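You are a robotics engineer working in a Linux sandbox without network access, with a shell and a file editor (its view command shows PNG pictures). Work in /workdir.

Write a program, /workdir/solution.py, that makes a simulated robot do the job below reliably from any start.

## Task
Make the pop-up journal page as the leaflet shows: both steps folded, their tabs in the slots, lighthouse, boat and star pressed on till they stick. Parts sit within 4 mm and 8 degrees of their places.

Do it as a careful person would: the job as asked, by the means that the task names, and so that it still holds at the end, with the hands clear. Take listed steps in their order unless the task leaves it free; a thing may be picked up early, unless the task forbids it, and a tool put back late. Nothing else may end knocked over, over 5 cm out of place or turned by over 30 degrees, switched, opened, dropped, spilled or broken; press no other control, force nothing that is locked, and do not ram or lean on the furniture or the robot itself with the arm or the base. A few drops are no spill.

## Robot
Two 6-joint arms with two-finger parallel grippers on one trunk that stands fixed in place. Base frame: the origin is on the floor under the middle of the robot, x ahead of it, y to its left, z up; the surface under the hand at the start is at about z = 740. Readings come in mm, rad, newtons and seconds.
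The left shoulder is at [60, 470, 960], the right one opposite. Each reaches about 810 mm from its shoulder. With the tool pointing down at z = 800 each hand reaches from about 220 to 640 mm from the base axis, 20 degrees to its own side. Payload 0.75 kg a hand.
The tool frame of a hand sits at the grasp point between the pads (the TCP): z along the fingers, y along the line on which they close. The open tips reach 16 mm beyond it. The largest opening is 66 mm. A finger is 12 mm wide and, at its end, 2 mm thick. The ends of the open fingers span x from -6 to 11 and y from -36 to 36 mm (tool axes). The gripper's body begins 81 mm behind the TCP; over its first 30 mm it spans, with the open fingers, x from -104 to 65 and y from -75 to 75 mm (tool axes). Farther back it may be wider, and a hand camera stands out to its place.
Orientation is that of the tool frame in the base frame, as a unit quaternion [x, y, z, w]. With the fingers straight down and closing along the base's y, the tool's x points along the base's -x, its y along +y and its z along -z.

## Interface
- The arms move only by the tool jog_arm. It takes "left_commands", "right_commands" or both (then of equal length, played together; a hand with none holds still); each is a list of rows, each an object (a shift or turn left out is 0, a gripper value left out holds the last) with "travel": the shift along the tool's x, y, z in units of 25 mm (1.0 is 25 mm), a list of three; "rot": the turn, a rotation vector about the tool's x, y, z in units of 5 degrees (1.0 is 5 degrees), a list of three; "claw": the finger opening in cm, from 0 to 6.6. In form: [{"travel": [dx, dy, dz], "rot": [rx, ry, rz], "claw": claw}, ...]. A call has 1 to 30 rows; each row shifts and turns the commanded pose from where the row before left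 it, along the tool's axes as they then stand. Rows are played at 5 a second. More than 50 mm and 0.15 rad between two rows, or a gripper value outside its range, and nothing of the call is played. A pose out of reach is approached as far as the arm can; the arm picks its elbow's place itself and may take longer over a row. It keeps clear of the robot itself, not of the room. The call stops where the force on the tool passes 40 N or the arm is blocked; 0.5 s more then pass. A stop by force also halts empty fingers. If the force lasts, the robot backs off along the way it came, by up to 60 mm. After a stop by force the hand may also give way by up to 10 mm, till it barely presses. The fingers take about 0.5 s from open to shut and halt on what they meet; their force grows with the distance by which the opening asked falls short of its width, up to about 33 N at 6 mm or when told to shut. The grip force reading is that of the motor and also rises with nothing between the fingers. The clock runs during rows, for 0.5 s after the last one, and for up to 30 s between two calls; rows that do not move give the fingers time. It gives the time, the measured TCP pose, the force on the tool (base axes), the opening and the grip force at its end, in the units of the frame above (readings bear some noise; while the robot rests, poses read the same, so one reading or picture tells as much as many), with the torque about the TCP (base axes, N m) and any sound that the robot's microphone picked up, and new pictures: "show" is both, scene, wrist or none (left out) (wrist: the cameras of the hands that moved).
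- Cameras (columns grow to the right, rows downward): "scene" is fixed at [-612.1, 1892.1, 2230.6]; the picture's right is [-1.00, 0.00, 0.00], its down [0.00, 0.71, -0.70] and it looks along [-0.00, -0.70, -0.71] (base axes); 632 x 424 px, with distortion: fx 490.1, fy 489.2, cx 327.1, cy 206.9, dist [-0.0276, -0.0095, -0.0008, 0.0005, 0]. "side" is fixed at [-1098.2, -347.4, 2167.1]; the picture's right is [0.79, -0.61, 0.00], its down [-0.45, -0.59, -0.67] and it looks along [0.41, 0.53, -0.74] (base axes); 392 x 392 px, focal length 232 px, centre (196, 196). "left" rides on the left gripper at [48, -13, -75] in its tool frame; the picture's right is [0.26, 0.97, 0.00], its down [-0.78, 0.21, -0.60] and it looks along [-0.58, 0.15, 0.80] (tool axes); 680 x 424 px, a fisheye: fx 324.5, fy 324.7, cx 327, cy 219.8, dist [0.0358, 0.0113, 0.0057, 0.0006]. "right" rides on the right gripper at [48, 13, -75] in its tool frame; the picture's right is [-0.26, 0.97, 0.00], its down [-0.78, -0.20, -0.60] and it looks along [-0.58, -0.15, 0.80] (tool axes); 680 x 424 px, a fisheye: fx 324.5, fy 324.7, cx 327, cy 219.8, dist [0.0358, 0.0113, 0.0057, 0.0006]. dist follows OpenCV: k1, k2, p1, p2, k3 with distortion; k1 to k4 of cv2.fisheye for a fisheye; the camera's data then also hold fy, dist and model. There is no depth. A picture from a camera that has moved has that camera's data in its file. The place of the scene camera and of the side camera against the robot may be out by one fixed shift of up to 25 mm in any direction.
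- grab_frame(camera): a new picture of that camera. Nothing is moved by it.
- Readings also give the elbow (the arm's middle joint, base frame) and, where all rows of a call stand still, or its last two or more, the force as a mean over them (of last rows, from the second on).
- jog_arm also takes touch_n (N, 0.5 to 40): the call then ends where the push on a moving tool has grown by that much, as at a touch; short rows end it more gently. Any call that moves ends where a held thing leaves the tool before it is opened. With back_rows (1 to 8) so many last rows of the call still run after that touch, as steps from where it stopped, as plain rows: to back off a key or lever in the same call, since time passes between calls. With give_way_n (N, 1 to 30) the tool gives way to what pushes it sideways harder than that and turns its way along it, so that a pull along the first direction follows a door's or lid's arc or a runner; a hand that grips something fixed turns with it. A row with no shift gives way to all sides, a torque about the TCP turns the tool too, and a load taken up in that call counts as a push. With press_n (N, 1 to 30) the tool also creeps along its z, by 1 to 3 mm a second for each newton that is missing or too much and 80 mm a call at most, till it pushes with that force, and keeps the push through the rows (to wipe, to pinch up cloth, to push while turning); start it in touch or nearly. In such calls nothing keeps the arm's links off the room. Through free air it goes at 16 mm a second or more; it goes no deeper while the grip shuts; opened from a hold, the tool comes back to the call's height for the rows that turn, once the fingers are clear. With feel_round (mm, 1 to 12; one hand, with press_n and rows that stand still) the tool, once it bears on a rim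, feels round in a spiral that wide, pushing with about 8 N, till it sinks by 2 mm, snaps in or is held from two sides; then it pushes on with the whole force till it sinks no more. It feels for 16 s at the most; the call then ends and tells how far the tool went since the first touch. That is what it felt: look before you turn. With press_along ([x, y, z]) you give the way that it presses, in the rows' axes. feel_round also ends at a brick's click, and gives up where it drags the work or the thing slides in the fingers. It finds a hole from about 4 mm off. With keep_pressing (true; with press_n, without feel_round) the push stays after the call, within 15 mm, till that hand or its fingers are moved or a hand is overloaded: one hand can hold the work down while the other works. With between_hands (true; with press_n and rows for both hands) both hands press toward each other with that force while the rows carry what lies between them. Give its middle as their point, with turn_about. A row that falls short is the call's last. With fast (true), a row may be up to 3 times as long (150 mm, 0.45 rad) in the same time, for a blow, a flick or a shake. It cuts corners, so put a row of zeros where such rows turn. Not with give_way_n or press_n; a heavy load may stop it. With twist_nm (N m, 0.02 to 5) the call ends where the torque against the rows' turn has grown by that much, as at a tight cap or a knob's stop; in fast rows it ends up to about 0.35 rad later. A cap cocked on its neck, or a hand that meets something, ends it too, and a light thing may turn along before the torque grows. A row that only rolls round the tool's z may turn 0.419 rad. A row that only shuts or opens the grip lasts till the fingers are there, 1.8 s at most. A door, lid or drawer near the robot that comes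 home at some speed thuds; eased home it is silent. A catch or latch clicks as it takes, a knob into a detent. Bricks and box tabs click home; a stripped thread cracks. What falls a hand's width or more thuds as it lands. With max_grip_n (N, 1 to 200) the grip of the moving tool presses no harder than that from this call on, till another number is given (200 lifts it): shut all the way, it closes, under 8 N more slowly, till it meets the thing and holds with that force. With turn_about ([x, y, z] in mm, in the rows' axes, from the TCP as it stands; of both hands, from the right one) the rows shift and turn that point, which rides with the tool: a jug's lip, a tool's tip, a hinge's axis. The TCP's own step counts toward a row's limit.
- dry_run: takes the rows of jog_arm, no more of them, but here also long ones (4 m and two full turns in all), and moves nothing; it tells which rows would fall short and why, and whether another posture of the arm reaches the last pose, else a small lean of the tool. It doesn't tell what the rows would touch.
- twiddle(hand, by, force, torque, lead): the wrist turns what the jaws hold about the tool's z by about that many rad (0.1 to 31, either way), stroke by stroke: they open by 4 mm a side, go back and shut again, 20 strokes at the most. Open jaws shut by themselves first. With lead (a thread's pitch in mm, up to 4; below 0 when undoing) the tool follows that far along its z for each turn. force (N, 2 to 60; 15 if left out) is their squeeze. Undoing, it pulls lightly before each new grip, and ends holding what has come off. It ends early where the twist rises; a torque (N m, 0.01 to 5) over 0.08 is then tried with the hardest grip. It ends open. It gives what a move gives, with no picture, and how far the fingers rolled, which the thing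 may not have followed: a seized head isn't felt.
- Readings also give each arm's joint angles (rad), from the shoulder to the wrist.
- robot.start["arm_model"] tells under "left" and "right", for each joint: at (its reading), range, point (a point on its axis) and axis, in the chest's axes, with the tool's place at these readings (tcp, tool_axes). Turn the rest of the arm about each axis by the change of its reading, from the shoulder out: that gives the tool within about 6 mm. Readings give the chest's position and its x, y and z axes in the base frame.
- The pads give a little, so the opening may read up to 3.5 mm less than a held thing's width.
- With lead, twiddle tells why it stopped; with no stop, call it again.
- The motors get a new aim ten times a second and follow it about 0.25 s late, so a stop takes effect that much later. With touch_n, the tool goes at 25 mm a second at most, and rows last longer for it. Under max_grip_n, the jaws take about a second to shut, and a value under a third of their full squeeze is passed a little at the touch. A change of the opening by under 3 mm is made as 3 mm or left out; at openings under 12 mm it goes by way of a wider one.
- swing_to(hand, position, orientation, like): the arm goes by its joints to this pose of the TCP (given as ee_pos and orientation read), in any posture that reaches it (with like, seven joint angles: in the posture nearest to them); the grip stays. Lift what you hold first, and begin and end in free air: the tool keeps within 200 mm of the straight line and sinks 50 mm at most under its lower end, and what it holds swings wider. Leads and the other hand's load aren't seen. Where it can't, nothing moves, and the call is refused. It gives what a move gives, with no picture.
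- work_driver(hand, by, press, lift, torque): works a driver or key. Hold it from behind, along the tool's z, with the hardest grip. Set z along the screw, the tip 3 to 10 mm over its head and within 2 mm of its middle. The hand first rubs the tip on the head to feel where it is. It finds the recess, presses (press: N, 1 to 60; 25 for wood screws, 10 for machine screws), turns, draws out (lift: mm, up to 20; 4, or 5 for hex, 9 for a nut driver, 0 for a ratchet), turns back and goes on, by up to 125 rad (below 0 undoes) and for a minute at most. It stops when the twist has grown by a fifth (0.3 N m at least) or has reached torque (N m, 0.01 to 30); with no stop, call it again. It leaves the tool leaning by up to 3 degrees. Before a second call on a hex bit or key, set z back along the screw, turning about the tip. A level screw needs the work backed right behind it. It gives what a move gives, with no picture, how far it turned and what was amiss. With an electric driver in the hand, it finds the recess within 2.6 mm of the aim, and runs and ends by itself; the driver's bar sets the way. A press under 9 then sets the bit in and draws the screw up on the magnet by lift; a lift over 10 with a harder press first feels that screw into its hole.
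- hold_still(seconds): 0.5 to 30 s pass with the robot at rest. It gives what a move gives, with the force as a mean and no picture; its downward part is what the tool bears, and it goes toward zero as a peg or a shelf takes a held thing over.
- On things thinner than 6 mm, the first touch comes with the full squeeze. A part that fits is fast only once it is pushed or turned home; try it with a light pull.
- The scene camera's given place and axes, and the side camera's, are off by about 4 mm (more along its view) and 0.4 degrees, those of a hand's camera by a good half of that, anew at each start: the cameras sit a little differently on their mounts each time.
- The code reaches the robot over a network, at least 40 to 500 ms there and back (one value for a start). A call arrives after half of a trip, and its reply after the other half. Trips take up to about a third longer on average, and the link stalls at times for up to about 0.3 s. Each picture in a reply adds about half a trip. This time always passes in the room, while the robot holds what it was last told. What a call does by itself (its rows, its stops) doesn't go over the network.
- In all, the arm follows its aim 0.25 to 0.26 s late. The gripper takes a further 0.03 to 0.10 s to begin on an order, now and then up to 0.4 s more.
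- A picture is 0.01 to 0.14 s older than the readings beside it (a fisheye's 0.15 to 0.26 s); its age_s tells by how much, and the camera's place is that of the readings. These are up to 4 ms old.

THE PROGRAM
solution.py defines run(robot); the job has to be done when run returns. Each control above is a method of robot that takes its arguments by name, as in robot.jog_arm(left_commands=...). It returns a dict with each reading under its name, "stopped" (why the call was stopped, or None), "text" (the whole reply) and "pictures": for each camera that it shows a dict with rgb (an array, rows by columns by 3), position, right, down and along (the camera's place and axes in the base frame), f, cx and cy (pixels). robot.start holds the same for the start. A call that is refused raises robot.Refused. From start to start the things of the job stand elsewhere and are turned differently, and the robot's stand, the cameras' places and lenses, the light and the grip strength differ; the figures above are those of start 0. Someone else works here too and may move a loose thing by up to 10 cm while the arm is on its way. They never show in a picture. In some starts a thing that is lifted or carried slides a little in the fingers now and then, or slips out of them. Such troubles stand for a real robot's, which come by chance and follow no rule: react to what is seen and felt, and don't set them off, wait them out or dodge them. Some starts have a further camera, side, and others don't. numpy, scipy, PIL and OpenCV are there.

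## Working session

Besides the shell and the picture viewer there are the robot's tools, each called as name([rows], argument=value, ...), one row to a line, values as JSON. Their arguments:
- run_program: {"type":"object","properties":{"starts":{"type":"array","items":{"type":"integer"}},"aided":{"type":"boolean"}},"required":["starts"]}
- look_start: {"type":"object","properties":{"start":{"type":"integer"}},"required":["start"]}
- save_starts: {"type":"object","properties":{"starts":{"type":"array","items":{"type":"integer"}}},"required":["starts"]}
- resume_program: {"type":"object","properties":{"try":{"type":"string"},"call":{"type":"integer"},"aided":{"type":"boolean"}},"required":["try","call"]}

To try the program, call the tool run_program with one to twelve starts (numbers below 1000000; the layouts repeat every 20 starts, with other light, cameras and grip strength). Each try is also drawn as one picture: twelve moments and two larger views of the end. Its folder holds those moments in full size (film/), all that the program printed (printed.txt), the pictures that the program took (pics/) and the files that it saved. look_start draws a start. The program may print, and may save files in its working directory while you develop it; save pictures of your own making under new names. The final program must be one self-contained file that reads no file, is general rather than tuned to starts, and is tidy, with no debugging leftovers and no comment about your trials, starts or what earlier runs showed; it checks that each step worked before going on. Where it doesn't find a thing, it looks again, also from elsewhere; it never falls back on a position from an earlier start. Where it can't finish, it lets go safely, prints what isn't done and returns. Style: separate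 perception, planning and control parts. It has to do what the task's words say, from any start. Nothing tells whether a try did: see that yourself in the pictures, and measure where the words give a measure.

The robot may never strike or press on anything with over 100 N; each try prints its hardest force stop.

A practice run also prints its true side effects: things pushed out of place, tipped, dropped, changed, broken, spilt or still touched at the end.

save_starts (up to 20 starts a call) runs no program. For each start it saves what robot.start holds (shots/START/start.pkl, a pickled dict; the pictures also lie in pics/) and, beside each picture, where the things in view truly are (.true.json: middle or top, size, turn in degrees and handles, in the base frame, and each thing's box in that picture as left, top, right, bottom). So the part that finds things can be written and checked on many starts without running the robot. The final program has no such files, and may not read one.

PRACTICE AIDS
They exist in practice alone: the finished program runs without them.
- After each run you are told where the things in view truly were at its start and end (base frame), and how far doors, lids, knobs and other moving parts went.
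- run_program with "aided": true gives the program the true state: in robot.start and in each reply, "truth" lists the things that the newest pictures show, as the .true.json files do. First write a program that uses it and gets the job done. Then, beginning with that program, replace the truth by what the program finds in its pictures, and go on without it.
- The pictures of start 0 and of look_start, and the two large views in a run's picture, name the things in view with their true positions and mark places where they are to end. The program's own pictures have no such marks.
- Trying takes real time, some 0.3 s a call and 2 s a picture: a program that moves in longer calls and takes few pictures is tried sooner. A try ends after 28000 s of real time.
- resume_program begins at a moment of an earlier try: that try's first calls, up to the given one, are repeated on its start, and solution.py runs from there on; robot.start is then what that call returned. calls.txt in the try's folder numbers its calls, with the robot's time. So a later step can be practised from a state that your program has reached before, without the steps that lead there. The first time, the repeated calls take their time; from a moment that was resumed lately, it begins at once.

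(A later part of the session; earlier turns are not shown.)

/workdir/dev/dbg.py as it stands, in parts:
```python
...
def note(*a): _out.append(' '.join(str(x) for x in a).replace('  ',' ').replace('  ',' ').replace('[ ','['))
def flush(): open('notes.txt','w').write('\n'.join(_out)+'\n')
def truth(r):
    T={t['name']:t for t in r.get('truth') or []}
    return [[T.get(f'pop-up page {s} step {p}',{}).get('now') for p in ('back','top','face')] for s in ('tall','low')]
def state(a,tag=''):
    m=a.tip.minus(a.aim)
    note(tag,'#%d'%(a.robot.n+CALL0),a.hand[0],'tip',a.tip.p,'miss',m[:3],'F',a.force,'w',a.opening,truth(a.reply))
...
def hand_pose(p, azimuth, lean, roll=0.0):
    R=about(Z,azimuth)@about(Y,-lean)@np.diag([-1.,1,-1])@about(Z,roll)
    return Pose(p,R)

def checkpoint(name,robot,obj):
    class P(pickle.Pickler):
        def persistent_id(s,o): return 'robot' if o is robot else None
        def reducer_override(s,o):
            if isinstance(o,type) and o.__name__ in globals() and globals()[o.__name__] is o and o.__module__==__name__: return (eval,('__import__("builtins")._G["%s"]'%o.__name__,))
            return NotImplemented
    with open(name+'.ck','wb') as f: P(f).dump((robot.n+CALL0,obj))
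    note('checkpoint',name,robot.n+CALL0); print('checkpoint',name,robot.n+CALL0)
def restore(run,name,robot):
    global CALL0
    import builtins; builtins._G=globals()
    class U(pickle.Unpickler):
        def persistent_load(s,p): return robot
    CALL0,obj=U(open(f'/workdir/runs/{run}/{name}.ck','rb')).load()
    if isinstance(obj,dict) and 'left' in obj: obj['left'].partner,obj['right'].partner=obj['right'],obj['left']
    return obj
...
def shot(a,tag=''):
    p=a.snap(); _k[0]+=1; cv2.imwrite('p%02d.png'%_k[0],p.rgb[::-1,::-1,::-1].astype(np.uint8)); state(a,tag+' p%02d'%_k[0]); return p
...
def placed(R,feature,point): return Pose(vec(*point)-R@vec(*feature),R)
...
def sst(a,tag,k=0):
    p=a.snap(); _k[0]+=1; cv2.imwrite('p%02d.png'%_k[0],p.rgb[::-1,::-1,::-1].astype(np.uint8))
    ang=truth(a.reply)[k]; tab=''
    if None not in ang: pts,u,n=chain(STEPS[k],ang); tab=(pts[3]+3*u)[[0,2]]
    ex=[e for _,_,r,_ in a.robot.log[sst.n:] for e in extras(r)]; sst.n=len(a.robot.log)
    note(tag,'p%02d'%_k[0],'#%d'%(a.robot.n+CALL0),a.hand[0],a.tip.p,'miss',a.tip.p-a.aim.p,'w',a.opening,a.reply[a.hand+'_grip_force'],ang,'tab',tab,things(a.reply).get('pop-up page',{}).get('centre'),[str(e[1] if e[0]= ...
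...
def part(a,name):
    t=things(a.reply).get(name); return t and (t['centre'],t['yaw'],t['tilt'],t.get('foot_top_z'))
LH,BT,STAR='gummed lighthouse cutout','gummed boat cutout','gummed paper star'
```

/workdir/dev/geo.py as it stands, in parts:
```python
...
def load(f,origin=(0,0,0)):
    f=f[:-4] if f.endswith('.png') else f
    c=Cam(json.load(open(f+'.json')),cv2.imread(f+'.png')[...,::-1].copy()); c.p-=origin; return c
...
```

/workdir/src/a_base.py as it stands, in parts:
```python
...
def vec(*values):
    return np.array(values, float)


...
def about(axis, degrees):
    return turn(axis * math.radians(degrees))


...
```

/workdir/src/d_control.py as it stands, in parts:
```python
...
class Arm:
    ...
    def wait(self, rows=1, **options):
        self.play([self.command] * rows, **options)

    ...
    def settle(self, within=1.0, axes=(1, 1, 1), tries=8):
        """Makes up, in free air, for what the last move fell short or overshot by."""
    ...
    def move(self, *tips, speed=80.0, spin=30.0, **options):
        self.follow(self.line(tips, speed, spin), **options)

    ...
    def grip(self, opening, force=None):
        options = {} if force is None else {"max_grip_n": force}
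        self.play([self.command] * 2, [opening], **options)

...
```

```bash
cd /workdir && for f in dbg coll lib e9 e11 e12 e13 e14 e16 e17 e18; do echo "#### $f"; cat dev/$f.py; done; cat dev/mk.sh dev/n.sh dev/mont.py dev/lg.py
```

```text
#### dbg


import pickle, os, time
np.set_printoptions(precision=1, suppress=True, linewidth=200)
class Rec:
    def __init__(s, robot): s.robot=robot; s.start=robot.start; s.Refused=robot.Refused; s.log=[('start',{},robot.start,None)]; s.n=0
    def __getattr__(s, name):
        def call(**kw):
            r=getattr(s.robot,name)(**kw); s.n+=1; s.last=r
            s.log.append((name,kw,r,None)); return r
        return call
    def dump(s): pickle.dump(s.log,open('log.pkl','wb'))
_out=[]
def note(*a): _out.append(' '.join(str(x) for x in a).replace('  ',' ').replace('  ',' ').replace('[ ','['))
def flush(): open('notes.txt','w').write('\n'.join(_out)+'\n')
def truth(r):
    T={t['name']:t for t in r.get('truth') or []}
    return [[T.get(f'pop-up page {s} step {p}',{}).get('now') for p in ('back','top','face')] for s in ('tall','low')]
def state(a,tag=''):
    m=a.tip.minus(a.aim)
    note(tag,'#%d'%(a.robot.n+CALL0),a.hand[0],'tip',a.tip.p,'miss',m[:3],'F',a.force,'w',a.opening,truth(a.reply))
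CALL0=0
def run(robot):
    robot=Rec(robot)
    try: body(robot)
    except Exception as e:
        import traceback; note(traceback.format_exc()); print(traceback.format_exc()[-600:])
    finally: robot.dump(); flush()
def hand_pose(p, azimuth, lean, roll=0.0):
    R=about(Z,azimuth)@about(Y,-lean)@np.diag([-1.,1,-1])@about(Z,roll)
    return Pose(p,R)

def checkpoint(name,robot,obj):
    class P(pickle.Pickler):
        def persistent_id(s,o): return 'robot' if o is robot else None
        def reducer_override(s,o):
            if isinstance(o,type) and o.__name__ in globals() and globals()[o.__name__] is o and o.__module__==__name__: return (eval,('__import__("builtins")._G["%s"]'%o.__name__,))
            return NotImplemented
    with open(name+'.ck','wb') as f: P(f).dump((robot.n+CALL0,obj))
    note('checkpoint',name,robot.n+CALL0); print('checkpoint',name,robot.n+CALL0)
def restore(run,name,robot):
    global CALL0
    import builtins; builtins._G=globals()
    class U(pickle.Unpickler):
        def persistent_load(s,p): return robot
    CALL0,obj=U(open(f'/workdir/runs/{run}/{name}.ck','rb')).load()
    if isinstance(obj,dict) and 'left' in obj: obj['left'].partner,obj['right'].partner=obj['right'],obj['left']
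    return obj
_k=[0]
def shot(a,tag=''):
    p=a.snap(); _k[0]+=1; cv2.imwrite('p%02d.png'%_k[0],p.rgb[::-1,::-1,::-1].astype(np.uint8)); state(a,tag+' p%02d'%_k[0]); return p
def setup(robot):
    arms={h:Arm(robot,h) for h in ('left','right')}
    for h,a in arms.items(): assert a.orient(Picture(robot.start['pictures'][h]),STEPS)
    arms['left'].partner,arms['right'].partner=arms['right'],arms['left']
    for a in arms.values(): a.restart()
    return arms
def looks(a,poses,flat=STEPS):
    for t in poses:
        a.swing(t); pred=a.calibration.camera(a.q,a.ways)
        pic=a.look(flat); d=pic.pose.minus(pred); note('   look',pic.support,d[:3],np.degrees(d[3:])); 
        if len(a.calibration.seat_fits)<3: a.find_fingers(pic)
def rectify(p,frame,u,v,ur,vr,res=0.5):
    U,V=np.meshgrid(np.arange(ur[0],ur[1],res),np.arange(vr[1],vr[0],-res))
    P=frame.apply(U[...,None]*u+V[...,None]*v); uv=p.project(P).astype(np.float32)
    im=cv2.remap(p.rgb,uv[...,0],uv[...,1],cv2.INTER_CUBIC).clip(0,255).astype(np.uint8)
    im[(np.abs(U%20)<res/2)&(V%4<2)|(np.abs(V%20)<res/2)&(U%4<2)]=(255,0,0); im[(np.abs(U)<res/2)|(np.abs(V)<res/2)]=(0,255,255)
    return im[...,::-1]
def placed(R,feature,point): return Pose(vec(*point)-R@vec(*feature),R)
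def chain(step,angles):
    pts=[vec(HINGE_X,0,HINGE_Z)]; th=0
    for a,l in zip(angles,(step.height,step.depth,step.face_length)):
        th+=math.radians(a); u=vec(math.cos(th),0,math.sin(th)); pts.append(pts[-1]+l*u)
    return pts,u,vec(-u[2],0,u[0])
def fork(step,angles,az,lean,w,sg,s=38,depth=15,theta=None):
    pts,u,n=chain(step,angles); E=pts[2]+s*u+(0,step.y+step.side*step.half_width,0)
    if theta is not None: n=vec(-math.sin(math.radians(theta)),0,math.cos(math.radians(theta)))
    d=hand_pose((0,0,0),az,lean).R[:,2]; y=unit(-sg*n+sg*(n@d)*d); R=np.column_stack([np.cross(y,d),y,d])
    mis=n@d
    feature=(0,sg*(w/2+0.1*depth),-depth) if mis<0 else (0,sg*(w/2+depth*mis/math.sqrt(1-mis*mis)),-depth)
    return placed(R,feature,E)
def pinch(step,ang,phi,s=30,dy=12,shift=(0,0,0)):
    pts,u,n=chain(step,ang); R=about(Y,90-sum(ang))@hand_pose((0,0,0),-90*step.side,phi).R
    return Pose(pts[2]+s*u+(0,step.y+step.side*dy,0)+shift,R)
def now(a,k=0):
    a.wait(show='wrist'); return np.array(truth(a.reply)[k],float)
def things(r): return {t['name']:t for t in r.get('truth') or []}
def extras(r): return [(k,v) for k,v in r.items() if not k.startswith(('left','right','chest')) and k not in('t','text','truth','pictures') and v]
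def sst(a,tag,k=0):
    p=a.snap(); _k[0]+=1; cv2.imwrite('p%02d.png'%_k[0],p.rgb[::-1,::-1,::-1].astype(np.uint8))
    ang=truth(a.reply)[k]; tab=''
    if None not in ang: pts,u,n=chain(STEPS[k],ang); tab=(pts[3]+3*u)[[0,2]]
    ex=[e for _,_,r,_ in a.robot.log[sst.n:] for e in extras(r)]; sst.n=len(a.robot.log)
    note(tag,'p%02d'%_k[0],'#%d'%(a.robot.n+CALL0),a.hand[0],a.tip.p,'miss',a.tip.p-a.aim.p,'w',a.opening,a.reply[a.hand+'_grip_force'],ang,'tab',tab,things(a.reply).get('pop-up page',{}).get('centre'),[str(e[1] if e[0]=='stopped' else e)[:60] for e in ex if not e[0].startswith('stopped in')] or '')
sst.n=1
def part(a,name):
    t=things(a.reply).get(name); return t and (t['centre'],t['yaw'],t['tilt'],t.get('foot_top_z'))
LH,BT,STAR='gummed lighthouse cutout','gummed boat cutout','gummed paper star'
#### coll
def _box(x0,x1,y0,y1,h0,h1,n=10):
    g=np.stack(np.meshgrid(*[np.linspace(a,b,int((b-a)/n)+2) for a,b in((x0,x1),(y0,y1),(-h1,-h0))],indexing='ij'),-1)
    m=np.ones(g.shape[:3],bool); m[1:-1,1:-1,1:-1]=False; return g[m]
def hand_points(w):
    P={}; H=[0,55,68,90]
    F=[]
    for h in np.arange(0,91,4.):
        x0,x1,y0,y1=[np.interp(h,H,v) for v in([-5,-26,-33,-28],[6,17,21,13],[0,5,6,8],[2.5,26,27,28])]
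        for sg in(1,-1):
            F+=[(x,sg*(w/2+y),-h) for x in np.linspace(x0,x1,4) for y in(y0,y1)]
    P['finger']=np.array(F); P['rail']=_box(-42,25,-75,75,92,120); P['cam']=_box(25,61,-25,25,85,110); P['bracket']=_box(-115,-40,-27,27,110,160)
    P['wrist']=np.array([(42*math.cos(a),42*math.sin(a),-h) for a in np.arange(0,6.28,.4) for h in range(120,250,12)])
    return P
OBST={'lighthouse':((46,199,-3),(56,241,92)),'lhold':((36,190,-3),(64,250,12)),'star':((119,191,-3),(177,249,30)),'boat':((44,-254,-3),(52,-186,66)),'bhold':((34,-255,-3),(62,-185,12))}
def boxdist(P,lo,hi):
    d=np.maximum(np.array(lo)-P,P-np.array(hi)); return np.linalg.norm(np.maximum(d,0),axis=1)+np.minimum(d.max(1),0)
def clearance(tip,w,obst=OBST,extra={}):
    out=[]
    for n,P in hand_points(w).items():
        P=tip.apply(P)
        if n!='finger': out.append((P[:,2].min()+2.5,n,'mat'))
        for o,(lo,hi) in {**obst,**extra}.items(): out.append((boxdist(P,lo,hi).min(),n,o))
        d=np.maximum.reduce([(250-P[:,0])*0.89+(P[:,2]+11)*0.454,np.abs(P[:,1])-237,P[:,2]-256]); out.append((d.min(),n,'leaflet'))
    d,a,b=min(out); return round(float(d)),a,b
def hands_apart(t1,w1,t2,w2):
    from scipy.spatial import cKDTree
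    A=t1.apply(np.vstack(list(hand_points(w1).values()))); B=t2.apply(np.vstack(list(hand_points(w2).values())))
    return round(float(cKDTree(A).query(B)[0].min()))
#### lib
import glob,pickle
exec(''.join(open(f).read() for f in sorted(glob.glob('/workdir/src/[a-e]_*.py'))))
np.set_printoptions(precision=2, suppress=True, linewidth=200)
def save(f,im): cv2.imwrite(f,np.ascontiguousarray(im[...,::-1]))
def pics_of(run):
    log=pickle.load(open(f'/workdir/runs/{run}/log.pkl','rb')); out=[]
    for k,(n,kw,r,_) in enumerate(log):
        for h in ('left','right'):
            if h in (r.get('pictures') or {}): out.append((k,h,r))
    return out
exec(open('/workdir/dev/dbg.py').read()); exec(open('/workdir/dev/coll.py').read())
LAYOUTS={0:(252,30),2:(352,30),6:(302,-20),9:(252,-70),13:(352,-20)}
def fake_arm(h,centre,z=750.8):
    class Rb: start=pickle.load(open('/workdir/shots/0/start.pkl','rb'))
    a=Arm(Rb,h); a.calibration=Calibration(a.kinematics,Pose((*centre,z)),a.seat); return a
#### e9
def body(robot):
    arms=setup(robot); L,R=arms['left'],arms['right']
    L.swing(hand_pose((30,330,250),0,0))
    looks(R,[hand_pose((20,-60,120),0,0),hand_pose((100,-90,100),90,30),hand_pose((30,0,60),90,30)])
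    R.swing(hand_pose((30,-330,250),0,0))
    looks(L,[hand_pose((20,60,120),0,0),hand_pose((100,90,100),-90,30),hand_pose((170,80,60),-90,35,-20)])
    R.swing(hand_pose((25,-10,60),90,30))
    RR=hand_pose((0,0,0),90,30).R
    R.move(placed(RR,(4.9,0,0),(25,0,8)),free=True); state(R); R.settle(); state(R); R.move(placed(RR,(4.9,0,0),(25,0,-1)),speed=15); state(R); R.follow([R.goal]*3,push=(0,0,-10)); state(R,'hold')
    RL=hand_pose((0,0,0),-90,38,-20).R
    def at(x,z,y=82): return placed(RL,(4.9,33,0),(x,y,z))
    def st(tag): shot(L,tag); note('      ',L.tip.apply((4.9,33,0)))
    L.move(at(215,5),free=True); state(L); L.settle(); st('above')
    L.move(at(215,-2),speed=10,push=(0,0,-3)); st('down'); 
    checkpoint('down',robot,arms)
    L.move(at(210,-2),speed=5,push=(-3,0,-3)); st('push')
    for x,z in ((210,0),(210,3),(209,8),(206,15),(202,22),(197,30),(190,40),(180,50)):
        L.move(at(x,z),speed=10,push=(-3,0,0) if z<10 else (-1,0,0)); st('lift')
    shot(R)
    checkpoint('up',robot,arms)
    L.move(at(220,50),speed=20); st('off'); shot(R)
#### e11
def body(robot):
    arms=restore('010_start0','up',robot); L,R=arms['left'],arms['right']
    RL=hand_pose((0,0,0),-90,36,-20).R
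    def at(x,z,y=82): return placed(RL,(4.9,33,0),(x,y,z))
    def st(tag): shot(L,tag); note('      ',L.tip.apply((4.9,33,0)),clearance(L.tip,66),hands_apart(L.tip,66,R.tip,66))
    def on(ang):
        pts,u,n=chain(TALL,ang); p=pts[3]-0.8*n+(vec(0,0,-6) if sum(ang)<90 else -8*u); return at(p[0],p[2])
    RR=hand_pose((0,0,0),90,42).R
    R.move(R.aim.shifted((0,0,15)),speed=15); R.move(placed(RR,(4.9,0,0),(25,-25,10)),free=True); R.move(placed(RR,(4.9,0,0),(25,-25,0)),speed=15); R.follow([R.goal]*3,push=(0,0,-10)); state(R,'hold')
    L.move(at(216,30),at(216,5),free=True); L.settle()
    L.move(at(216,-1),speed=10,push=(0,0,-2)); st('down')
    L.move(at(209,-1),speed=10,push=(-1,0,-1)); st('push')
    L.move(on((4,5,5)),speed=10,push=(-1.5,0,0)); st('lift')
    for ang in ((12,10,7),(25,19,11),(40,30,17),(55,42,22),(70,55,28),(85,68,35),(90,85,45)):
        L.move(on(ang),speed=25,push=(-0.7,0,0)); st(str(ang))
    checkpoint('over',robot,arms); shot(R)
    for ang in ((85,68,35),(70,55,28),(55,42,22),(40,30,17),(25,19,11),(12,10,7)):
        L.move(on(ang),speed=30); st(str(ang))
    L.move(L.aim.shifted((10,20,40))); st('out'); shot(R)
#### e12
def body(robot):
    global CALL0
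    arms=restore('012_start0','over',robot); L,R=arms['left'],arms['right']; CALL0=91
    L.read(robot.start); L.restart()
    def st(tag): shot(L,tag); note('      page',things(L.reply).get('pop-up page',{}).get('centre'))
    def P(ang,s=30): return pinch(TALL,ang,20,s,shift=(0,2,0))
    def grab():
        ang=now(R); note('grab',ang)
        L.move(P(ang,90),opening=30,free=True); L.move(P(ang,60),free=True); L.settle(); L.move(P(ang),speed=40); L.settle(); st('round')
        L.grip(0,10); L.play([{},{},{}]); st('held'); return ang
    def carry(a,b,n=4):
        a,b=np.array(a,float),np.array(b,float)
        for j in range(n):
            L.move(*[P(a+(b-a)*(j+k/4)/n) for k in (1,2,3,4)],speed=60,spin=40); st(str(a+(b-a)*(j+1)/n))
        return b
    def release(a):
        L.grip(50); st('open'); L.move(P(a,90),speed=40); st('out'); shot(R); L.robot.hold_still(seconds=5); shot(R,'5s')
    L.move(L.aim.shifted((-40,0,80)))
    a=grab(); checkpoint('held',robot,arms)
    a=carry(a,(55,10,60)); release(a)
    a=grab(); a=carry(a,(15,5,120)); release(a)
    a=grab(); a=carry(a,(10,70,60)); release(a)
    a=grab(); a=carry(a,(10,120,10)); release(a)
    checkpoint('creased',robot,arms)
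#### e13
def body(robot):
    arms=restore('013_start0','creased',robot); L,R=arms['left'],arms['right']
    def st(tag): shot(L,tag); note('      page',things(L.reply).get('pop-up page',{}).get('centre'),'E',chain(TALL,truth(L.reply)[0])[0][3] if None not in truth(L.reply)[0] else '',[ (k,v) for k,v in L.reply.items() if 'sound' in k or 'heard' in k or 'micro' in k])
    RL=hand_pose((0,0,0),-90,20).R; dx=1
    def at(x,z,y=66): return Pose((x+dx,y,z),RL)
    L.move(at(40,140),at(135,130),opening=0,free=True); L.move(at(135,25),free=True); st('behind')
    L.move(at(110,25),at(90,38),at(70,42),speed=40); st('90')
    L.move(at(52,38),speed=30); st('115')
    L.move(at(42,31),speed=20); st('135'); shot(R)
    L.move(at(52,38),at(70,42),at(100,42),speed=40); st('off')
    L.move(at(110,110),opening=66,free=True); L.move(at(52,100),free=True); st('over'); shot(R)
    checkpoint('hook',robot,arms)
    for x,z in((52,70),(50,55),(46,42),(42,30),(40,22)):
        L.move(at(x,z),speed=20); st('down')
    shot(R)
    for w in (58,50,45,41):
        L.move(at(73-w/2-(66-w)*0.08,22),speed=20,opening=w); st('close')
    shot(R)
    for z in (18,14):
        L.move(at(50.5,z),speed=10); st('slide')
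    L.grip(66); st('open'); L.move(at(51,100),speed=40); st('up'); shot(R)
    checkpoint('done',robot,arms)
#### e14
def body(robot):
    arms=restore('014_start0','hook',robot); L,R=arms['left'],arms['right']
    def st(tag): shot(L,tag); note('      page',things(L.reply).get('pop-up page',{}).get('centre'),'E',chain(TALL,truth(L.reply)[0])[0][3] if None not in truth(L.reply)[0] else '',[ (k,v) for k,v in L.reply.items() if not k.startswith(('left','right','chest')) and k not in('t','text','truth','pictures','stopped')])
    RL=hand_pose((0,0,0),-90,20).R; dx=1
    def at(x,z,y=66): return Pose((x+dx,y,z),RL)
    for x,z in((62,95),(58,70),(58,55),(56,42),(47,34),(40,28),(38,22)):
        L.move(at(x,z),speed=20); st('down')
    shot(R)
    checkpoint('astride',robot,arms)
    for w in (58,50,45,41):
        L.move(at(71.5-w/2,20),speed=20,opening=w); st('close')
    shot(R)
    for z in (16,12):
        L.move(at(51,z),speed=10); st('slide')
    L.grip(66); st('open'); L.move(at(51,100),speed=40); st('up'); shot(R)
    checkpoint('done',robot,arms)
#### e16
def body(robot):
    arms=restore('015_start0','astride',robot); L,R=arms['left'],arms['right']
    def st(tag): sst(L,tag)
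    RL=hand_pose((0,0,0),-90,20).R; dx=1
    def at(x,z,y=66): return Pose((x+dx,y,z),RL)
    L.move(at(38,16),speed=20); st('low')
    path=[]; ws=(62,58,54,50,46,42)
    L.move(*[at(70.5-w/2,16+(66-w)*0.5) for w in ws],at(49.5,31),speed=30,opening=ws); st('close')
    for z in (24,20):
        L.move(at(49.5,z),speed=10); st('slide')
    checkpoint('closed',robot,arms)
    for k in range(1,9):
        L.move(at(49.5+k*0.8,20-k*1.2),speed=10); st('scrub')
    shot(R)
    L.grip(66); st('open'); L.move(at(51,100),speed=40); st('up'); shot(R)
    checkpoint('done',robot,arms)
#### e17
def body(robot):
    arms=restore('020_start0','done',robot); L,R=arms['left'],arms['right']
    def st(tag): sst(L,tag); note('       ',part(L,LH))
    L.swing(hand_pose((110,200,130),-90,10)); 
    L.swing(hand_pose((100,220,110),180,25)); st('behind')
    L.swing(hand_pose((60,215,140),-90,10)); st('above')
    RL=hand_pose((0,0,0),-90,10).R
    def at(x,y,z): return Pose((x,y,z),RL)
    L.move(at(52,222,100),opening=30,free=True); L.settle(); st('over')
    L.move(at(52,222,70),speed=40,free=True); L.settle(); st('round')
    L.grip(0,15); L.wait(3); st('held')
    L.move(at(52,222,100),speed=40); st('lifted')
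    L.move(at(20,222,100),at(20,60,100),free=True); L.move(at(20,60,75),free=True); L.settle(); st('before'); shot(R)
    checkpoint('before',robot,arms)
    for x in (26,29,31,33,35,38):
        L.move(at(x,60,73),speed=10); st('in')
    shot(R)
    L.move(at(32,60,73),speed=10); L.grip(20); st('open'); L.move(at(32,60,120)); st('up'); shot(R)
    checkpoint('placed',robot,arms)
#### e18
def body(robot):
    arms=restore('021_start0','before',robot); L,R=arms['left'],arms['right']
    def st(tag): sst(L,tag); note('       ',part(L,LH),L.force)
    def at(x,tilt,z=0.8,y=62): return placed(about(Y,tilt)@hand_pose((0,0,0),-90,10).R,hand_pose((0,0,0),-90,10).R.T@vec(0,0,-71),(x,y,z))
    L.move(at(26,0),speed=20); st('near')
    for f,tilt in ((2,-1),(3,-3),(5,-5),(7,-7)):
        L.move(at(31.5,tilt),speed=10,push=(f,0,0)); L.wait(8); st('push%d'%f)
        L.move(at(25,0),speed=10); st('pull')
    L.move(at(31.3,2),speed=10,push=(1,0,-3)); st('stand'); L.grip(8); st('open'); shot(R)
    checkpoint('open',robot,arms)
    for dx,dz in ((0,-4),(2,-6),(4,-8),(8,-8),(8,30)):
        L.move(at(31.3,2).shifted((dx,0,dz)),speed=10); st('peel')
    shot(R)
    checkpoint('placed',robot,arms)
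#!/bin/bash
# usage: mk.sh experiment.py
cd /workdir; cat src/[a-e]_*.py dev/dbg.py dev/coll.py dev/$1 > solution.py; python3 -m py_compile solution.py
#!/bin/bash
d=$(ls -d /workdir/runs/*/ | tail -1); [ -n "$1" ] && d=/workdir/runs/$1
sed -e 's/, \[0.0, 0.0, 0.0\]\]//' -e 's/ F \[[^]]*\]//' $d/notes.txt
import sys
from PIL import Image, ImageDraw
def mont(files,out,cols=2,scale=1.0,rot=False,crop=None):
    ims=[Image.open(f).convert('RGB') for f in files]
    if crop: ims=[i.crop(crop) for i in ims]
    if rot: ims=[i.rotate(180) for i in ims]
    ims=[i.resize((int(i.width*scale),int(i.height*scale)),Image.LANCZOS) for i in ims]
    w=max(i.width for i in ims);h=max(i.height for i in ims)
    W=Image.new('RGB',(w*cols,h*((len(ims)+cols-1)//cols)))
    for k,(im,f) in enumerate(zip(ims,files)):
        ImageDraw.Draw(im).text((3,3),f.split('/')[-1],fill=(255,0,0)); W.paste(im,((k%cols)*w,(k//cols)*h))
    W.save(out)
if __name__=='__main__':
    import argparse
    a=argparse.ArgumentParser(); a.add_argument('files',nargs='+'); a.add_argument('-o',default='/workdir/pics/a.png'); a.add_argument('-c',type=int,default=2); a.add_argument('-s',type=float,default=1); a.add_argument('-r',action='store_true'); a.add_argument('--crop',type=int,nargs=4)
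    a=a.parse_args(); mont(a.files,a.o,a.c,a.s,a.r,a.crop)
import sys
exec(open('/workdir/dev/lib.py').read())
log=pickle.load(open(f'/workdir/runs/{sys.argv[1]}/log.pkl','rb')); h=sys.argv[2]; a,b=int(sys.argv[3]),int(sys.argv[4])
for k,(n,kw,r,_) in list(enumerate(log))[a:b]:
    print(k,n,r['t'],r[h+'_contact_force'],r[h+'_grip_width'],r[h+'_grip_force'],[(k,v) for k,v in r.items() if not k.startswith(('left_','right_','chest')) and k not in('t','text','truth','pictures','stopped')])
```

```bash
cd /workdir && ls runs/023_start0 runs/023_start0/pics runs/023_start0/film | head -80; cat runs/023_start0/notes.txt | cut -c1-260
```

```text
runs/023_start0:
calls.txt
film
film.png
log.pkl
notes.txt
open.ck
p01.png
p02.png
p03.png
p04.png
p05.png
p06.png
p07.png
p08.png
p09.png
p10.png
p11.png
p12.png
p13.png
p14.png
p15.png
p16.png
p17.png
p18.png
pics
placed.ck
printed.txt
solution.py

runs/023_start0/film:
00_453s.png
01_453s.png
02_477s.png
03_477s.png
04_477s.png
05_477s.png
06_503s.png
07_503s.png
08_503s.png
09_503s.png
10_514s.png
11_514s.png

runs/023_start0/pics:
356_right.json
356_right.png
358_left.json
358_left.png
361_left.json
361_left.png
363_left.json
363_left.png
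366_left.json
366_left.png
368_left.json
368_left.png
371_left.json
371_left.png
373_left.json
373_left.png
377_left.json
377_left.png
379_left.json
379_left.png
381_left.json
381_left.png
383_left.json
383_left.png
384_right.json
384_right.png
386_left.json
386_left.png
388_left.json
388_left.png
389_left.json
389_left.png
391_left.json
391_left.png
394_left.json
near p01 #305 l [26.7 61.2 72.1] miss [0.7 -0.8 0.3] w 0.8 29.6 [86.4, 92.9, 87.2] tab [32. -1.4] [253.0, 33.0, 750.0] 
  ([278.0, 89.0, 798.0], -90.0, 90, [751.0, 845.0]) [-2.8 3.1 1.1]
push2 p02 #308 l [34.2 62.3 72. ] miss [3.9 0.3 0.2] w 0.8 29.3 [86.5, 93.0, 88.2] tab [33. -1.6] [253.0, 33.0, 750.0] 
  ([285.0, 90.0, 798.0], -90.0, 89, [751.0, 845.0]) [-4.2 1.4 1. ]
pull p03 #310 l [25.4 61.9 72.1] miss [0.4 -0.1 0.3] w 1.2 16.5 [86.5, 92.9, 88.2] tab [33. -1.6] [253.0, 33.0, 750.0] 
  ([277.0, 90.0, 798.0], -90.0, 90, [751.0, 845.0]) [2.4 -2.1 -0.3]
push3 p04 #313 l [33.6 64.3 72.2] miss [5.8 2.3 0.5] w 1.6 17.0 [88.2, 91.6, 89.5] tab [33. -1.8] [253.0, 33.0, 750.0] 
  ([285.0, 92.0, 798.0], -90.0, 89, [751.0, 845.0]) [1.7 -3.4 -5.6]
pull p05 #315 l [26.5 63. 72.2] miss [1.5 1. 0.4] w 1.2 15.9 [88.3, 91.6, 89.5] tab [33. -1.9] [253.0, 33.0, 750.0] 
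  ([278.0, 91.0, 798.0], -90.0, 90, [751.0, 845.0]) [-2.2 3. 0.4]
push5 p06 #318 l [35. 64.4 72.4] miss [9.7 2.4 0.9] w 2.0 16.5 [87.5, 91.7, 89.5] tab [33.1 -1.4] [253.0, 33.0, 750.0] 
  ([285.0, 92.0, 799.0], -90.0, 89, [751.0, 846.0]) [-1. -5. -2.6]
pull p07 #320 l [24.4 62.1 72.3] miss [-0.6 0.1 0.5] w 1.2 14.9 [87.5, 91.7, 89.5] tab [33.1 -1.4] [253.0, 33.0, 750.0] 
  ([276.0, 90.0, 798.0], -90.0, 90, [751.0, 845.0]) [-2.1 3.4 0.8]
push7 p08 #323 l [36.7 64.2 73.5] miss [13.9 2.2 2.2] w 2.4 17.5 [85.8, 91.5, 89.7] tab [33.1 -0.2] [254.0, 33.0, 750.0] 
  ([286.0, 92.0, 799.0], -90.0, 88, [752.0, 846.0]) [-0.7 -6. -2.9]
pull p09 #325 l [29.3 64.2 72.5] miss [4.3 2.2 0.7] w 1.2 13.5 [85.9, 91.5, 89.7] tab [33.1 -0.2] [254.0, 33.0, 750.0] 
  ([282.0, 93.0, 798.0], -89.0, 93, [751.0, 846.0]) [-0.5 4.7 3.5]
stand p10 #327 l [36.7 63.8 72.6] miss [2.9 1.8 0.8] w 1.2 13.2 [85.9, 91.4, 89.7] tab [33. -0.2] [254.0, 33.0, 750.0] 
  ([287.0, 92.0, 798.0], -90.0, 87, [751.0, 846.0]) [-3.1 5.2 3.3]
open p11 #329 l [35.8 63.3 73.2] miss [2. 1.3 1.5] w 8.0 0.3 [98.5, 77.0, 70.0] tab [2.5 5.3] [254.0, 33.0, 750.0] 
  ([274.0, 93.0, 800.0], -90.0, 66, [757.0, 844.0]) [-0.3 1.2 0.3]
 p12 #330 r tip [30. -17.9 4.2] miss [4.9 3.5 0.9] F [-0.3 -0.8 11.6] w 66.0 [[98.5, 77.0, 69.9], [-0.0, 0.0, 0.0]]
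checkpoint open 330
peel p13 #332 l [35.2 63.8 68.4] miss [1.4 1.8 0.7] w 8.4 0.4 [98.6, 84.2, 63.0] tab [2.5 0.3] [254.0, 33.0, 750.0] 
  ([274.0, 93.0, 796.0], -90.0, 66, [752.0, 839.0]) [-0.5 -0.1 1.6]
peel p14 #335 l [38.5 61.5 67.9] miss [2.7 -0.5 2.1] w 8.0 2.2 [95.6, 88.1, 61.3] tab [4.6 0.4] [254.0, 33.0, 750.0] 
  ([276.0, 93.0, 795.0], -90.0, 65, [752.0, 839.0]) [-2.3 2.6 0.5]
peel p15 #337 l [40. 61.8 67.1] miss [2.2 -0.2 3.4] w 8.4 3.4 [94.6, 89.9, 59.5] tab [4.7 0.3] [254.0, 33.0, 750.0] 
  ([277.0, 93.0, 795.0], -90.0, 64, [752.0, 838.0]) [-2.4 3.9 2.5]
peel p16 #339 l [42.2 61.7 66.1] miss [0.4 -0.3 2.3] w 8.8 4.3 [93.2, 92.4, 56.7] tab [4.6 0.4] [254.0, 33.0, 750.0] 
  ([278.0, 93.0, 794.0], -90.0, 62, [752.0, 837.0]) [-2.9 3.2 4.6]
peel p17 #343 l [43.8 63.5 99.8] miss [2.1 1.5 -1.9] w 7.6 0.9 [71.8, 84.4, 62.6] tab [10.2 30.6] [254.0, 33.0, 750.0] ['stopped in row 5 (left hand): the held thing left the tool; ']
  ([282.0, 94.0, 827.0], -93.0, 66, [783.0, 870.0]) [-0.1 -0.4 -1.9]
 p18 #345 r tip [30.6 -18. 4.2] miss [5.6 3.4 1. ] F [0.1 -1.9 14.6] w 66.0 [[71.4, 84.3, 62.5], [-0.0, 0.0, 0.0]]
checkpoint placed 345
```

View /workdir/start0/pics/000_right.png

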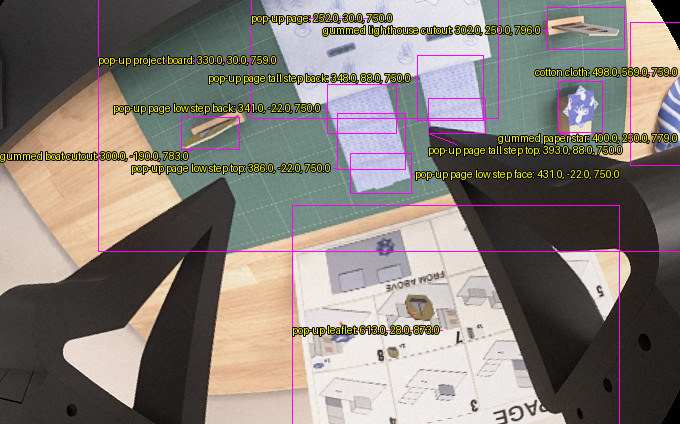

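View /workdir/start0/pics/000_left.png

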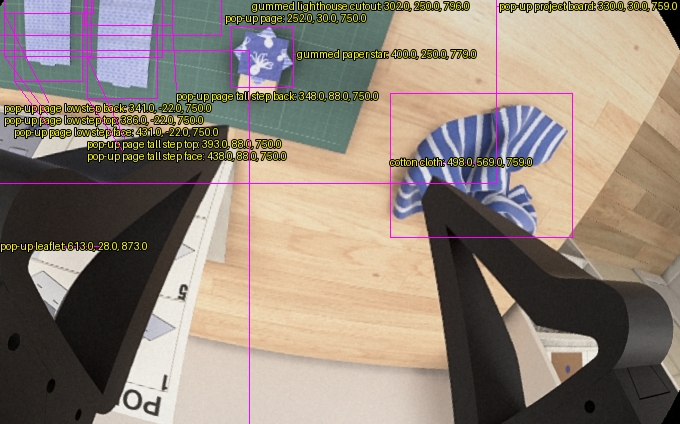

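```bash
cd /workdir && ls pics; python3 dev/mont.py runs/023_start0/p08.png runs/023_start0/p09.png runs/023_start0/p11.png runs/023_start0/p12.png runs/023_start0/p17.png runs/023_start0/p18.png -c 2 -s 1
```

```text
a.png
b.png
```

View /workdir/pics/a.png

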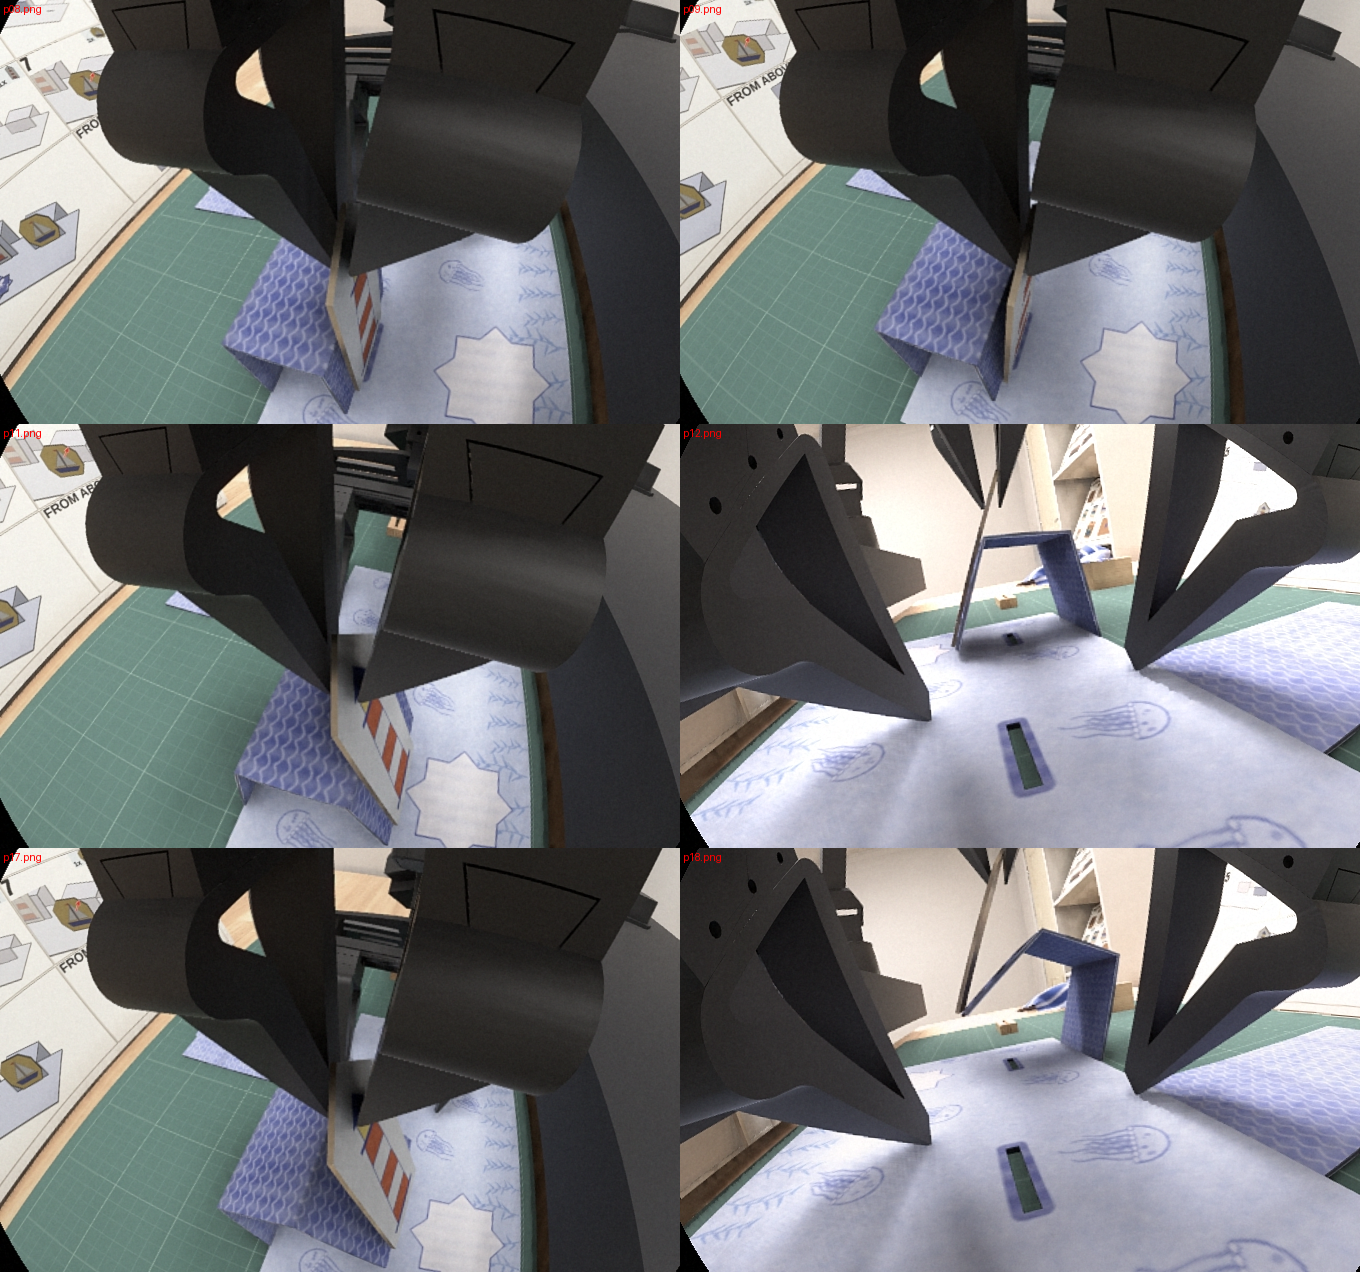

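```bash
cd /workdir && cat > dev/e19.py <<'EOF'
def body(robot):
    arms=restore('021_start0','before',robot); L,R=arms['left'],arms['right']
    def st(tag): sst(L,tag); note('       ',part(L,LH),L.force)
    def at(x,tilt,z=0.8,y=62): return placed(about(Y,tilt)@hand_pose((0,0,0),-90,10).R,hand_pose((0,0,0),-90,10).R.T@vec(0,0,-71),(x,y,z))
    L.move(at(28,-3,2),speed=20,free=True); L.settle(); st('near')
    L.move(at(28,-3,0),speed=10,push=(0,0,-1)); st('stand')
    L.grip(12); st('open'); shot(R)
    checkpoint('open',robot,arms)
    for dz,f in ((-3,-2),(-6,-3),(-9,-4),(-12,-5),(-14,-6)):
        L.move(at(28,-3,dz),speed=10,push=(0,0,f)); st('shear')
    shot(R)
    L.move(at(28,-3,-10),speed=10); st('ease')
    L.grip(24); st('wider'); shot(R)
    checkpoint('sheared',robot,arms)
EOF
dev/mk.sh e19.py; python3 - <<'EOF'
import json,glob
t=json.load(open(glob.glob('/workdir/shots/0/pics/*scene.true.json')[0]))
for x in (t if isinstance(t,list) else t['things']):
    print({k:v for k,v in x.items() if k!='box'})
EOF
```

```text
{'name': 'gummed lighthouse cutout', 'centre': [302.0, 250.0, 796.0], 'size': [42.0, 94.0, 2.0], 'yaw': -90.0, 'tilt': 88, 'foot_top_z': [749.0, 843.0]}
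{'name': 'gummed boat cutout', 'centre': [300.0, -190.0, 783.0], 'size': [68.0, 68.0, 2.0], 'yaw': -90.0, 'tilt': 90, 'foot_top_z': [749.0, 817.0]}
{'name': 'gummed paper star', 'centre': [400.0, 250.0, 779.0], 'size': [58.0, 58.0, 1.0], 'yaw': -90.0, 'tilt': 0, 'foot_top_z': [778.0, 780.0]}
{'name': 'pop-up page low step back', 'centre': [341.0, -22.0, 750.0], 'moves': 'turns', 'axis': [0.0, -1.0, 0.0], 'pivot': [322.0, -22.0, 750.0], 'now': 0.1, 'shut_open': [90.0, 0.0]}
{'name': 'pop-up page', 'centre': [252.0, 30.0, 750.0], 'size': [230.0, 140.0, 2.0], 'yaw': -90.0, 'tilt': 0, 'foot_top_z': [749.0, 751.0]}
{'name': 'pop-up page low step top', 'centre': [386.0, -22.0, 750.0], 'moves': 'turns', 'axis': [0.0, -1.0, 0.0], 'pivot': [360.0, -22.0, 750.0], 'now': 0.0, 'shut_open': [90.0, 0.0]}
{'name': 'pop-up project board', 'centre': [330.0, 30.0, 759.0], 'size': [660.0, 320.0, 39.0], 'yaw': -90.0, 'tilt': 0, 'foot_top_z': [740.0, 779.0]}
{'name': 'pop-up page tall step back', 'centre': [348.0, 88.0, 750.0], 'moves': 'turns', 'axis': [0.0, -1.0, 0.0], 'pivot': [322.0, 88.0, 750.0], 'now': 0.1, 'shut_open': [90.0, 0.0]}
{'name': 'pop-up page low step face', 'centre': [431.0, -22.0, 750.0], 'handles': [[441.0, -22.0, 750.0]], 'moves': 'turns', 'axis': [0.0, -1.0, 0.0], 'pivot': [412.0, -22.0, 750.0], 'now': 0.0, 'shut_open': [90.0, 0.0]}
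{'name': 'pop-up page tall step top', 'centre': [393.0, 88.0, 750.0], 'moves': 'turns', 'axis': [0.0, -1.0, 0.0], 'pivot': [374.0, 88.0, 750.0], 'now': 0.0, 'shut_open': [90.0, 0.0]}
{'name': 'pop-up page tall step face', 'centre': [438.0, 88.0, 750.0], 'handles': [[455.0, 88.0, 750.0]], 'moves': 'turns', 'axis': [0.0, -1.0, 0.0], 'pivot': [412.0, 88.0, 750.0], 'now': 0.0, 'shut_open': [90.0, 0.0]}
{'name': 'cotton cloth', 'centre': [498.0, 569.0, 759.0], 'corners': [[364.0, 637.0, 741.0], [428.0, 453.0, 745.0], [550.0, 446.0, 741.0], [570.0, 681.0, 755.0]], 'top_z': 806.0, 'own_corners': [[570.0, 681.0, 755.0], [473.0, 645.0, 741.0], [364.0, 637.0, 741.0], [544.0, 463.0, 741.0]], 'lies_open': 0.31}
{'name': 'pop-up leaflet', 'centre': [613.0, 28.0, 873.0], 'size': [420.0, 193.0, 265.0], 'yaw': -90.0, 'tilt': 0, 'foot_top_z': [740.0, 1005.0]}
```

resume_program(try="021_start0", call=303, aided=true)

```text
start 0: the program ran to its end; ended at 480 s after 23 calls; force stops 0; side effects: popup page is still touched; popup tower is still touched; picture: runs/024_start0/film.png
truly, at the start (base frame, mm): gummed lighthouse cutout middle [302.0, 250.0, 796.0], turned -90.0 degrees; gummed boat cutout middle [300.0, -190.0, 783.0], turned -90.0 degrees; gummed paper star middle [400.0, 250.0, 779.0], turned -90.0 degrees; pop-up page low step back middle [341.0, -22.0, 750.0], turned to 0.1 degrees (shut 90.0, open 0.0); pop-up page middle [252.0, 30.0, 750.0], turned -90.0 degrees; pop-up page low step top middle [386.0, -22.0, 750.0], turned to 0.0 degrees (shut 90.0, open 0.0); pop-up project board middle [330.0, 30.0, 759.0], turned -90.0 degrees; pop-up page tall step back middle [348.0, 88.0, 750.0], turned to 0.1 degrees (shut 90.0, open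 0.0); pop-up page low step face middle [431.0, -22.0, 750.0], turned to 0.0 degrees (shut 90.0, open 0.0); pop-up page tall step top middle [393.0, 88.0, 750.0], turned to 0.0 degrees (shut 90.0, open 0.0); pop-up page tall step face middle [438.0, 88.0, 750.0], turned to 0.0 degrees (shut 90.0, open 0.0); cotton cloth middle [498.0, 569.0, 759.0], its own corners [[570.0, 681.0, 755.0], [473.0, 645.0, 741.0], [364.0, 637.0, 741.0], [544.0, 463.0, 741.0]], 31% lying open; pop-up leaflet middle [613.0, 28.0, 873.0], turned -90.0 degrees
truly, at the end (base frame, mm): gummed lighthouse cutout middle [271.0, 89.0, 797.0], turned -87.0 degrees; gummed boat cutout middle [301.0, -189.0, 783.0], turned -90.0 degrees; gummed paper star middle [401.0, 251.0, 779.0], turned -90.0 degrees; pop-up page tall step top middle [307.0, 91.0, 802.0], turned to 92.9 degrees (shut 90.0, open 0.0); pop-up page middle [253.0, 33.0, 750.0], turned -90.0 degrees; pop-up page tall step face middle [287.0, 91.0, 777.0], turned to 87.1 degrees (shut 90.0, open 0.0); pop-up project board middle [331.0, 31.0, 759.0], turned -90.0 degrees; pop-up page low step back middle [343.0, -19.0, 750.0], turned to -0.0 degrees (shut 90.0, open 0.0); pop-up page tall step back middle [325.0, 91.0, 776.0], turned to 86.3 degrees (shut 90.0, open 0.0); pop-up page low step top middle [388.0, -19.0, 750.0], turned to 0.0 degrees (shut 90.0, open 0.0); pop-up page low step face middle [432.0, -19.0, 750.0], turned to 0.0 degrees (shut 90.0, open 0.0); pop-up leaflet middle [613.0, 28.0, 873.0], turned -90.0 degrees
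truly, parts that move: pop-up page low step back turns from 90 (shut) to 0 (open) degrees: 0.1 at the start, -0 to 0.1 on the way, -0 at the end; pop-up page low step top turns from 90 (shut) to 0 (open) degrees: 0 at the start, 0 to 0 on the way, 0 at the end; pop-up page tall step back turns from 90 (shut) to 0 (open) degrees: 0.1 at the start, 0.1 to 86.4 on the way, 86.3 at the end; pop-up page low step face turns from 90 (shut) to 0 (open) degrees: 0 at the start, 0 to 0 on the way, 0 at the end; pop-up page tall step top turns from 90 (shut) to 0 (open) degrees: 0 at the start, 0 to 92.9 on the way, 92.9 at the end; pop-up page tall step face turns from 90 (shut) to 0 (open) degrees: 0 at the start, 0 to 87.2 on the way, 87.1 at the end
checkpoint open 310
checkpoint sheared 326
```

```bash
cd /workdir && dev/n.sh
```

```text
near p01 #305 l [24.8 62.3 72.3] miss [0.5 0.3 -0.6] w 0.8 29.6 [86.4, 92.9, 87.2] tab [32. -1.4] [253.0, 33.0, 750.0] 
  ([277.0, 90.0, 798.0], -90.0, 93, [751.0, 846.0]) [1.8 -2.9 -1.2]
stand p02 #307 l [24.7 62.3 72.1] miss [0.4 0.3 1.2] w 0.8 28.7 [86.4, 92.9, 87.2] tab [32. -1.4] [253.0, 33.0, 750.0] 
  ([277.0, 90.0, 798.0], -91.0, 93, [751.0, 845.0]) [0.8 1.4 6.3]
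open p03 #309 l [24.2 62.6 71.9] miss [-0.1 0.6 1. ] w 12.0 0.0 [86.4, 92.9, 87.2] tab [32. -1.4] [253.0, 33.0, 750.0] 
  ([281.0, 90.0, 798.0], -85.0, 91, [751.0, 845.0]) [-0.2 0.1 0.3]
 p04 #310 r tip [29.5 -18.3 4.1] miss [4.5 3.1 0.8] w 66.0 [[86.4, 92.9, 87.2], [-0.0, 0.0, 0.0]]
checkpoint open 310
shear p05 #312 l [22.5 64.7 65.4] miss [-1.8 2.7 -2.5] w 12.0 0.1 [86.3, 92.9, 87.2] tab [32. -1.4] [253.0, 33.0, 750.0] 
  ([274.0, 89.0, 797.0], -87.0, 100, [751.0, 844.0]) [0.7 0.6 1.7]
shear p06 #314 l [21.1 64.9 62.6] miss [-3.2 2.8 -2.3] w 12.0 0.0 [86.3, 92.9, 87.2] tab [32. -1.4] [253.0, 33.0, 750.0] 
  ([273.0, 89.0, 797.0], -87.0, 101, [751.0, 844.0]) [0.4 -0.5 1. ]
shear p07 #316 l [19.8 67. 57.1] miss [-4.4 5. -4.8] w 12.0 0.1 [86.3, 92.9, 87.2] tab [32. -1.4] [253.0, 33.0, 750.0] 
  ([272.0, 89.0, 797.0], -87.0, 102, [751.0, 843.0]) [-0.7 0.6 1.4]
shear p08 #318 l [20.4 66.4 54.2] miss [-3.9 4.4 -4.7] w 12.0 0.1 [86.3, 92.9, 87.2] tab [32. -1.4] [253.0, 33.0, 750.0] 
  ([272.0, 89.0, 797.0], -87.0, 102, [751.0, 843.0]) [0.1 -0.7 0.9]
shear p09 #320 l [19.3 66.6 52. ] miss [-4.9 4.6 -4.9] w 12.0 0.1 [86.3, 92.9, 87.2] tab [32. -1.4] [253.0, 33.0, 750.0] 
  ([271.0, 89.0, 797.0], -87.0, 103, [751.0, 843.0]) [0.1 2.3 3.4]
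 p10 #321 r tip [29.5 -18.3 4.1] miss [4.5 3.1 0.8] w 66.0 [[86.3, 92.9, 87.2], [-0.0, 0.0, 0.0]]
ease p11 #323 l [22.4 63.1 61.5] miss [-1.9 1.1 0.6] w 12.0 0.1 [86.3, 92.9, 87.1] tab [31.9 -1.4] [253.0, 33.0, 750.0] 
  ([273.0, 89.0, 797.0], -87.0, 100, [751.0, 844.0]) [-1. -0.2 -2.7]
wider p12 #325 l [23.3 63. 62.3] miss [-1. 1. 1.4] w 24.0 0.0 [86.3, 92.9, 87.1] tab [31.9 -1.4] [253.0, 33.0, 750.0] 
  ([271.0, 89.0, 797.0], -87.0, 104, [751.0, 843.0]) [0.8 0.4 -2. ]
 p13 #326 r tip [29.5 -18.3 4.1] miss [4.5 3.1 0.8] w 66.0 [[86.3, 92.9, 87.1], [-0.0, 0.0, 0.0]]
checkpoint sheared 326
```

```bash
cd /workdir && cat > dev/e20.py <<'EOF'
def body(robot):
    arms=restore('024_start0','sheared',robot); L,R=arms['left'],arms['right']
    def st(tag): sst(L,tag); note('       ',part(L,LH),L.force)
    def at(x,z,y=61): return hand_pose((x,y,z),-90,10)
    L.move(at(38,62),speed=15); st('upright')
    ws=(30,36,42,48,54,60)
    L.move(*[at(25+w/2,62) for w in ws],speed=20,opening=ws); st('wide')
    L.move(at(54,40),at(53,27),speed=20); st('down'); shot(R)
    L.move(at(52,27),at(51,27),at(50.5,27),speed=10,opening=(56,52,48)); st('close')
    checkpoint('astride',robot,arms)
    for f in (3,6,10,15,22,40):
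        L.grip(0,f); L.wait(10); st('squeeze%d'%f)
        L.grip(54); st('   open')
        if f in (3,6,10): checkpoint('sq%d'%f,robot,arms)
    shot(R)
    L.move(at(50.5,110),speed=30); st('up'); shot(R)
    checkpoint('pressed',robot,arms)
EOF
dev/mk.sh e20.py
```

```text
(no output)
```

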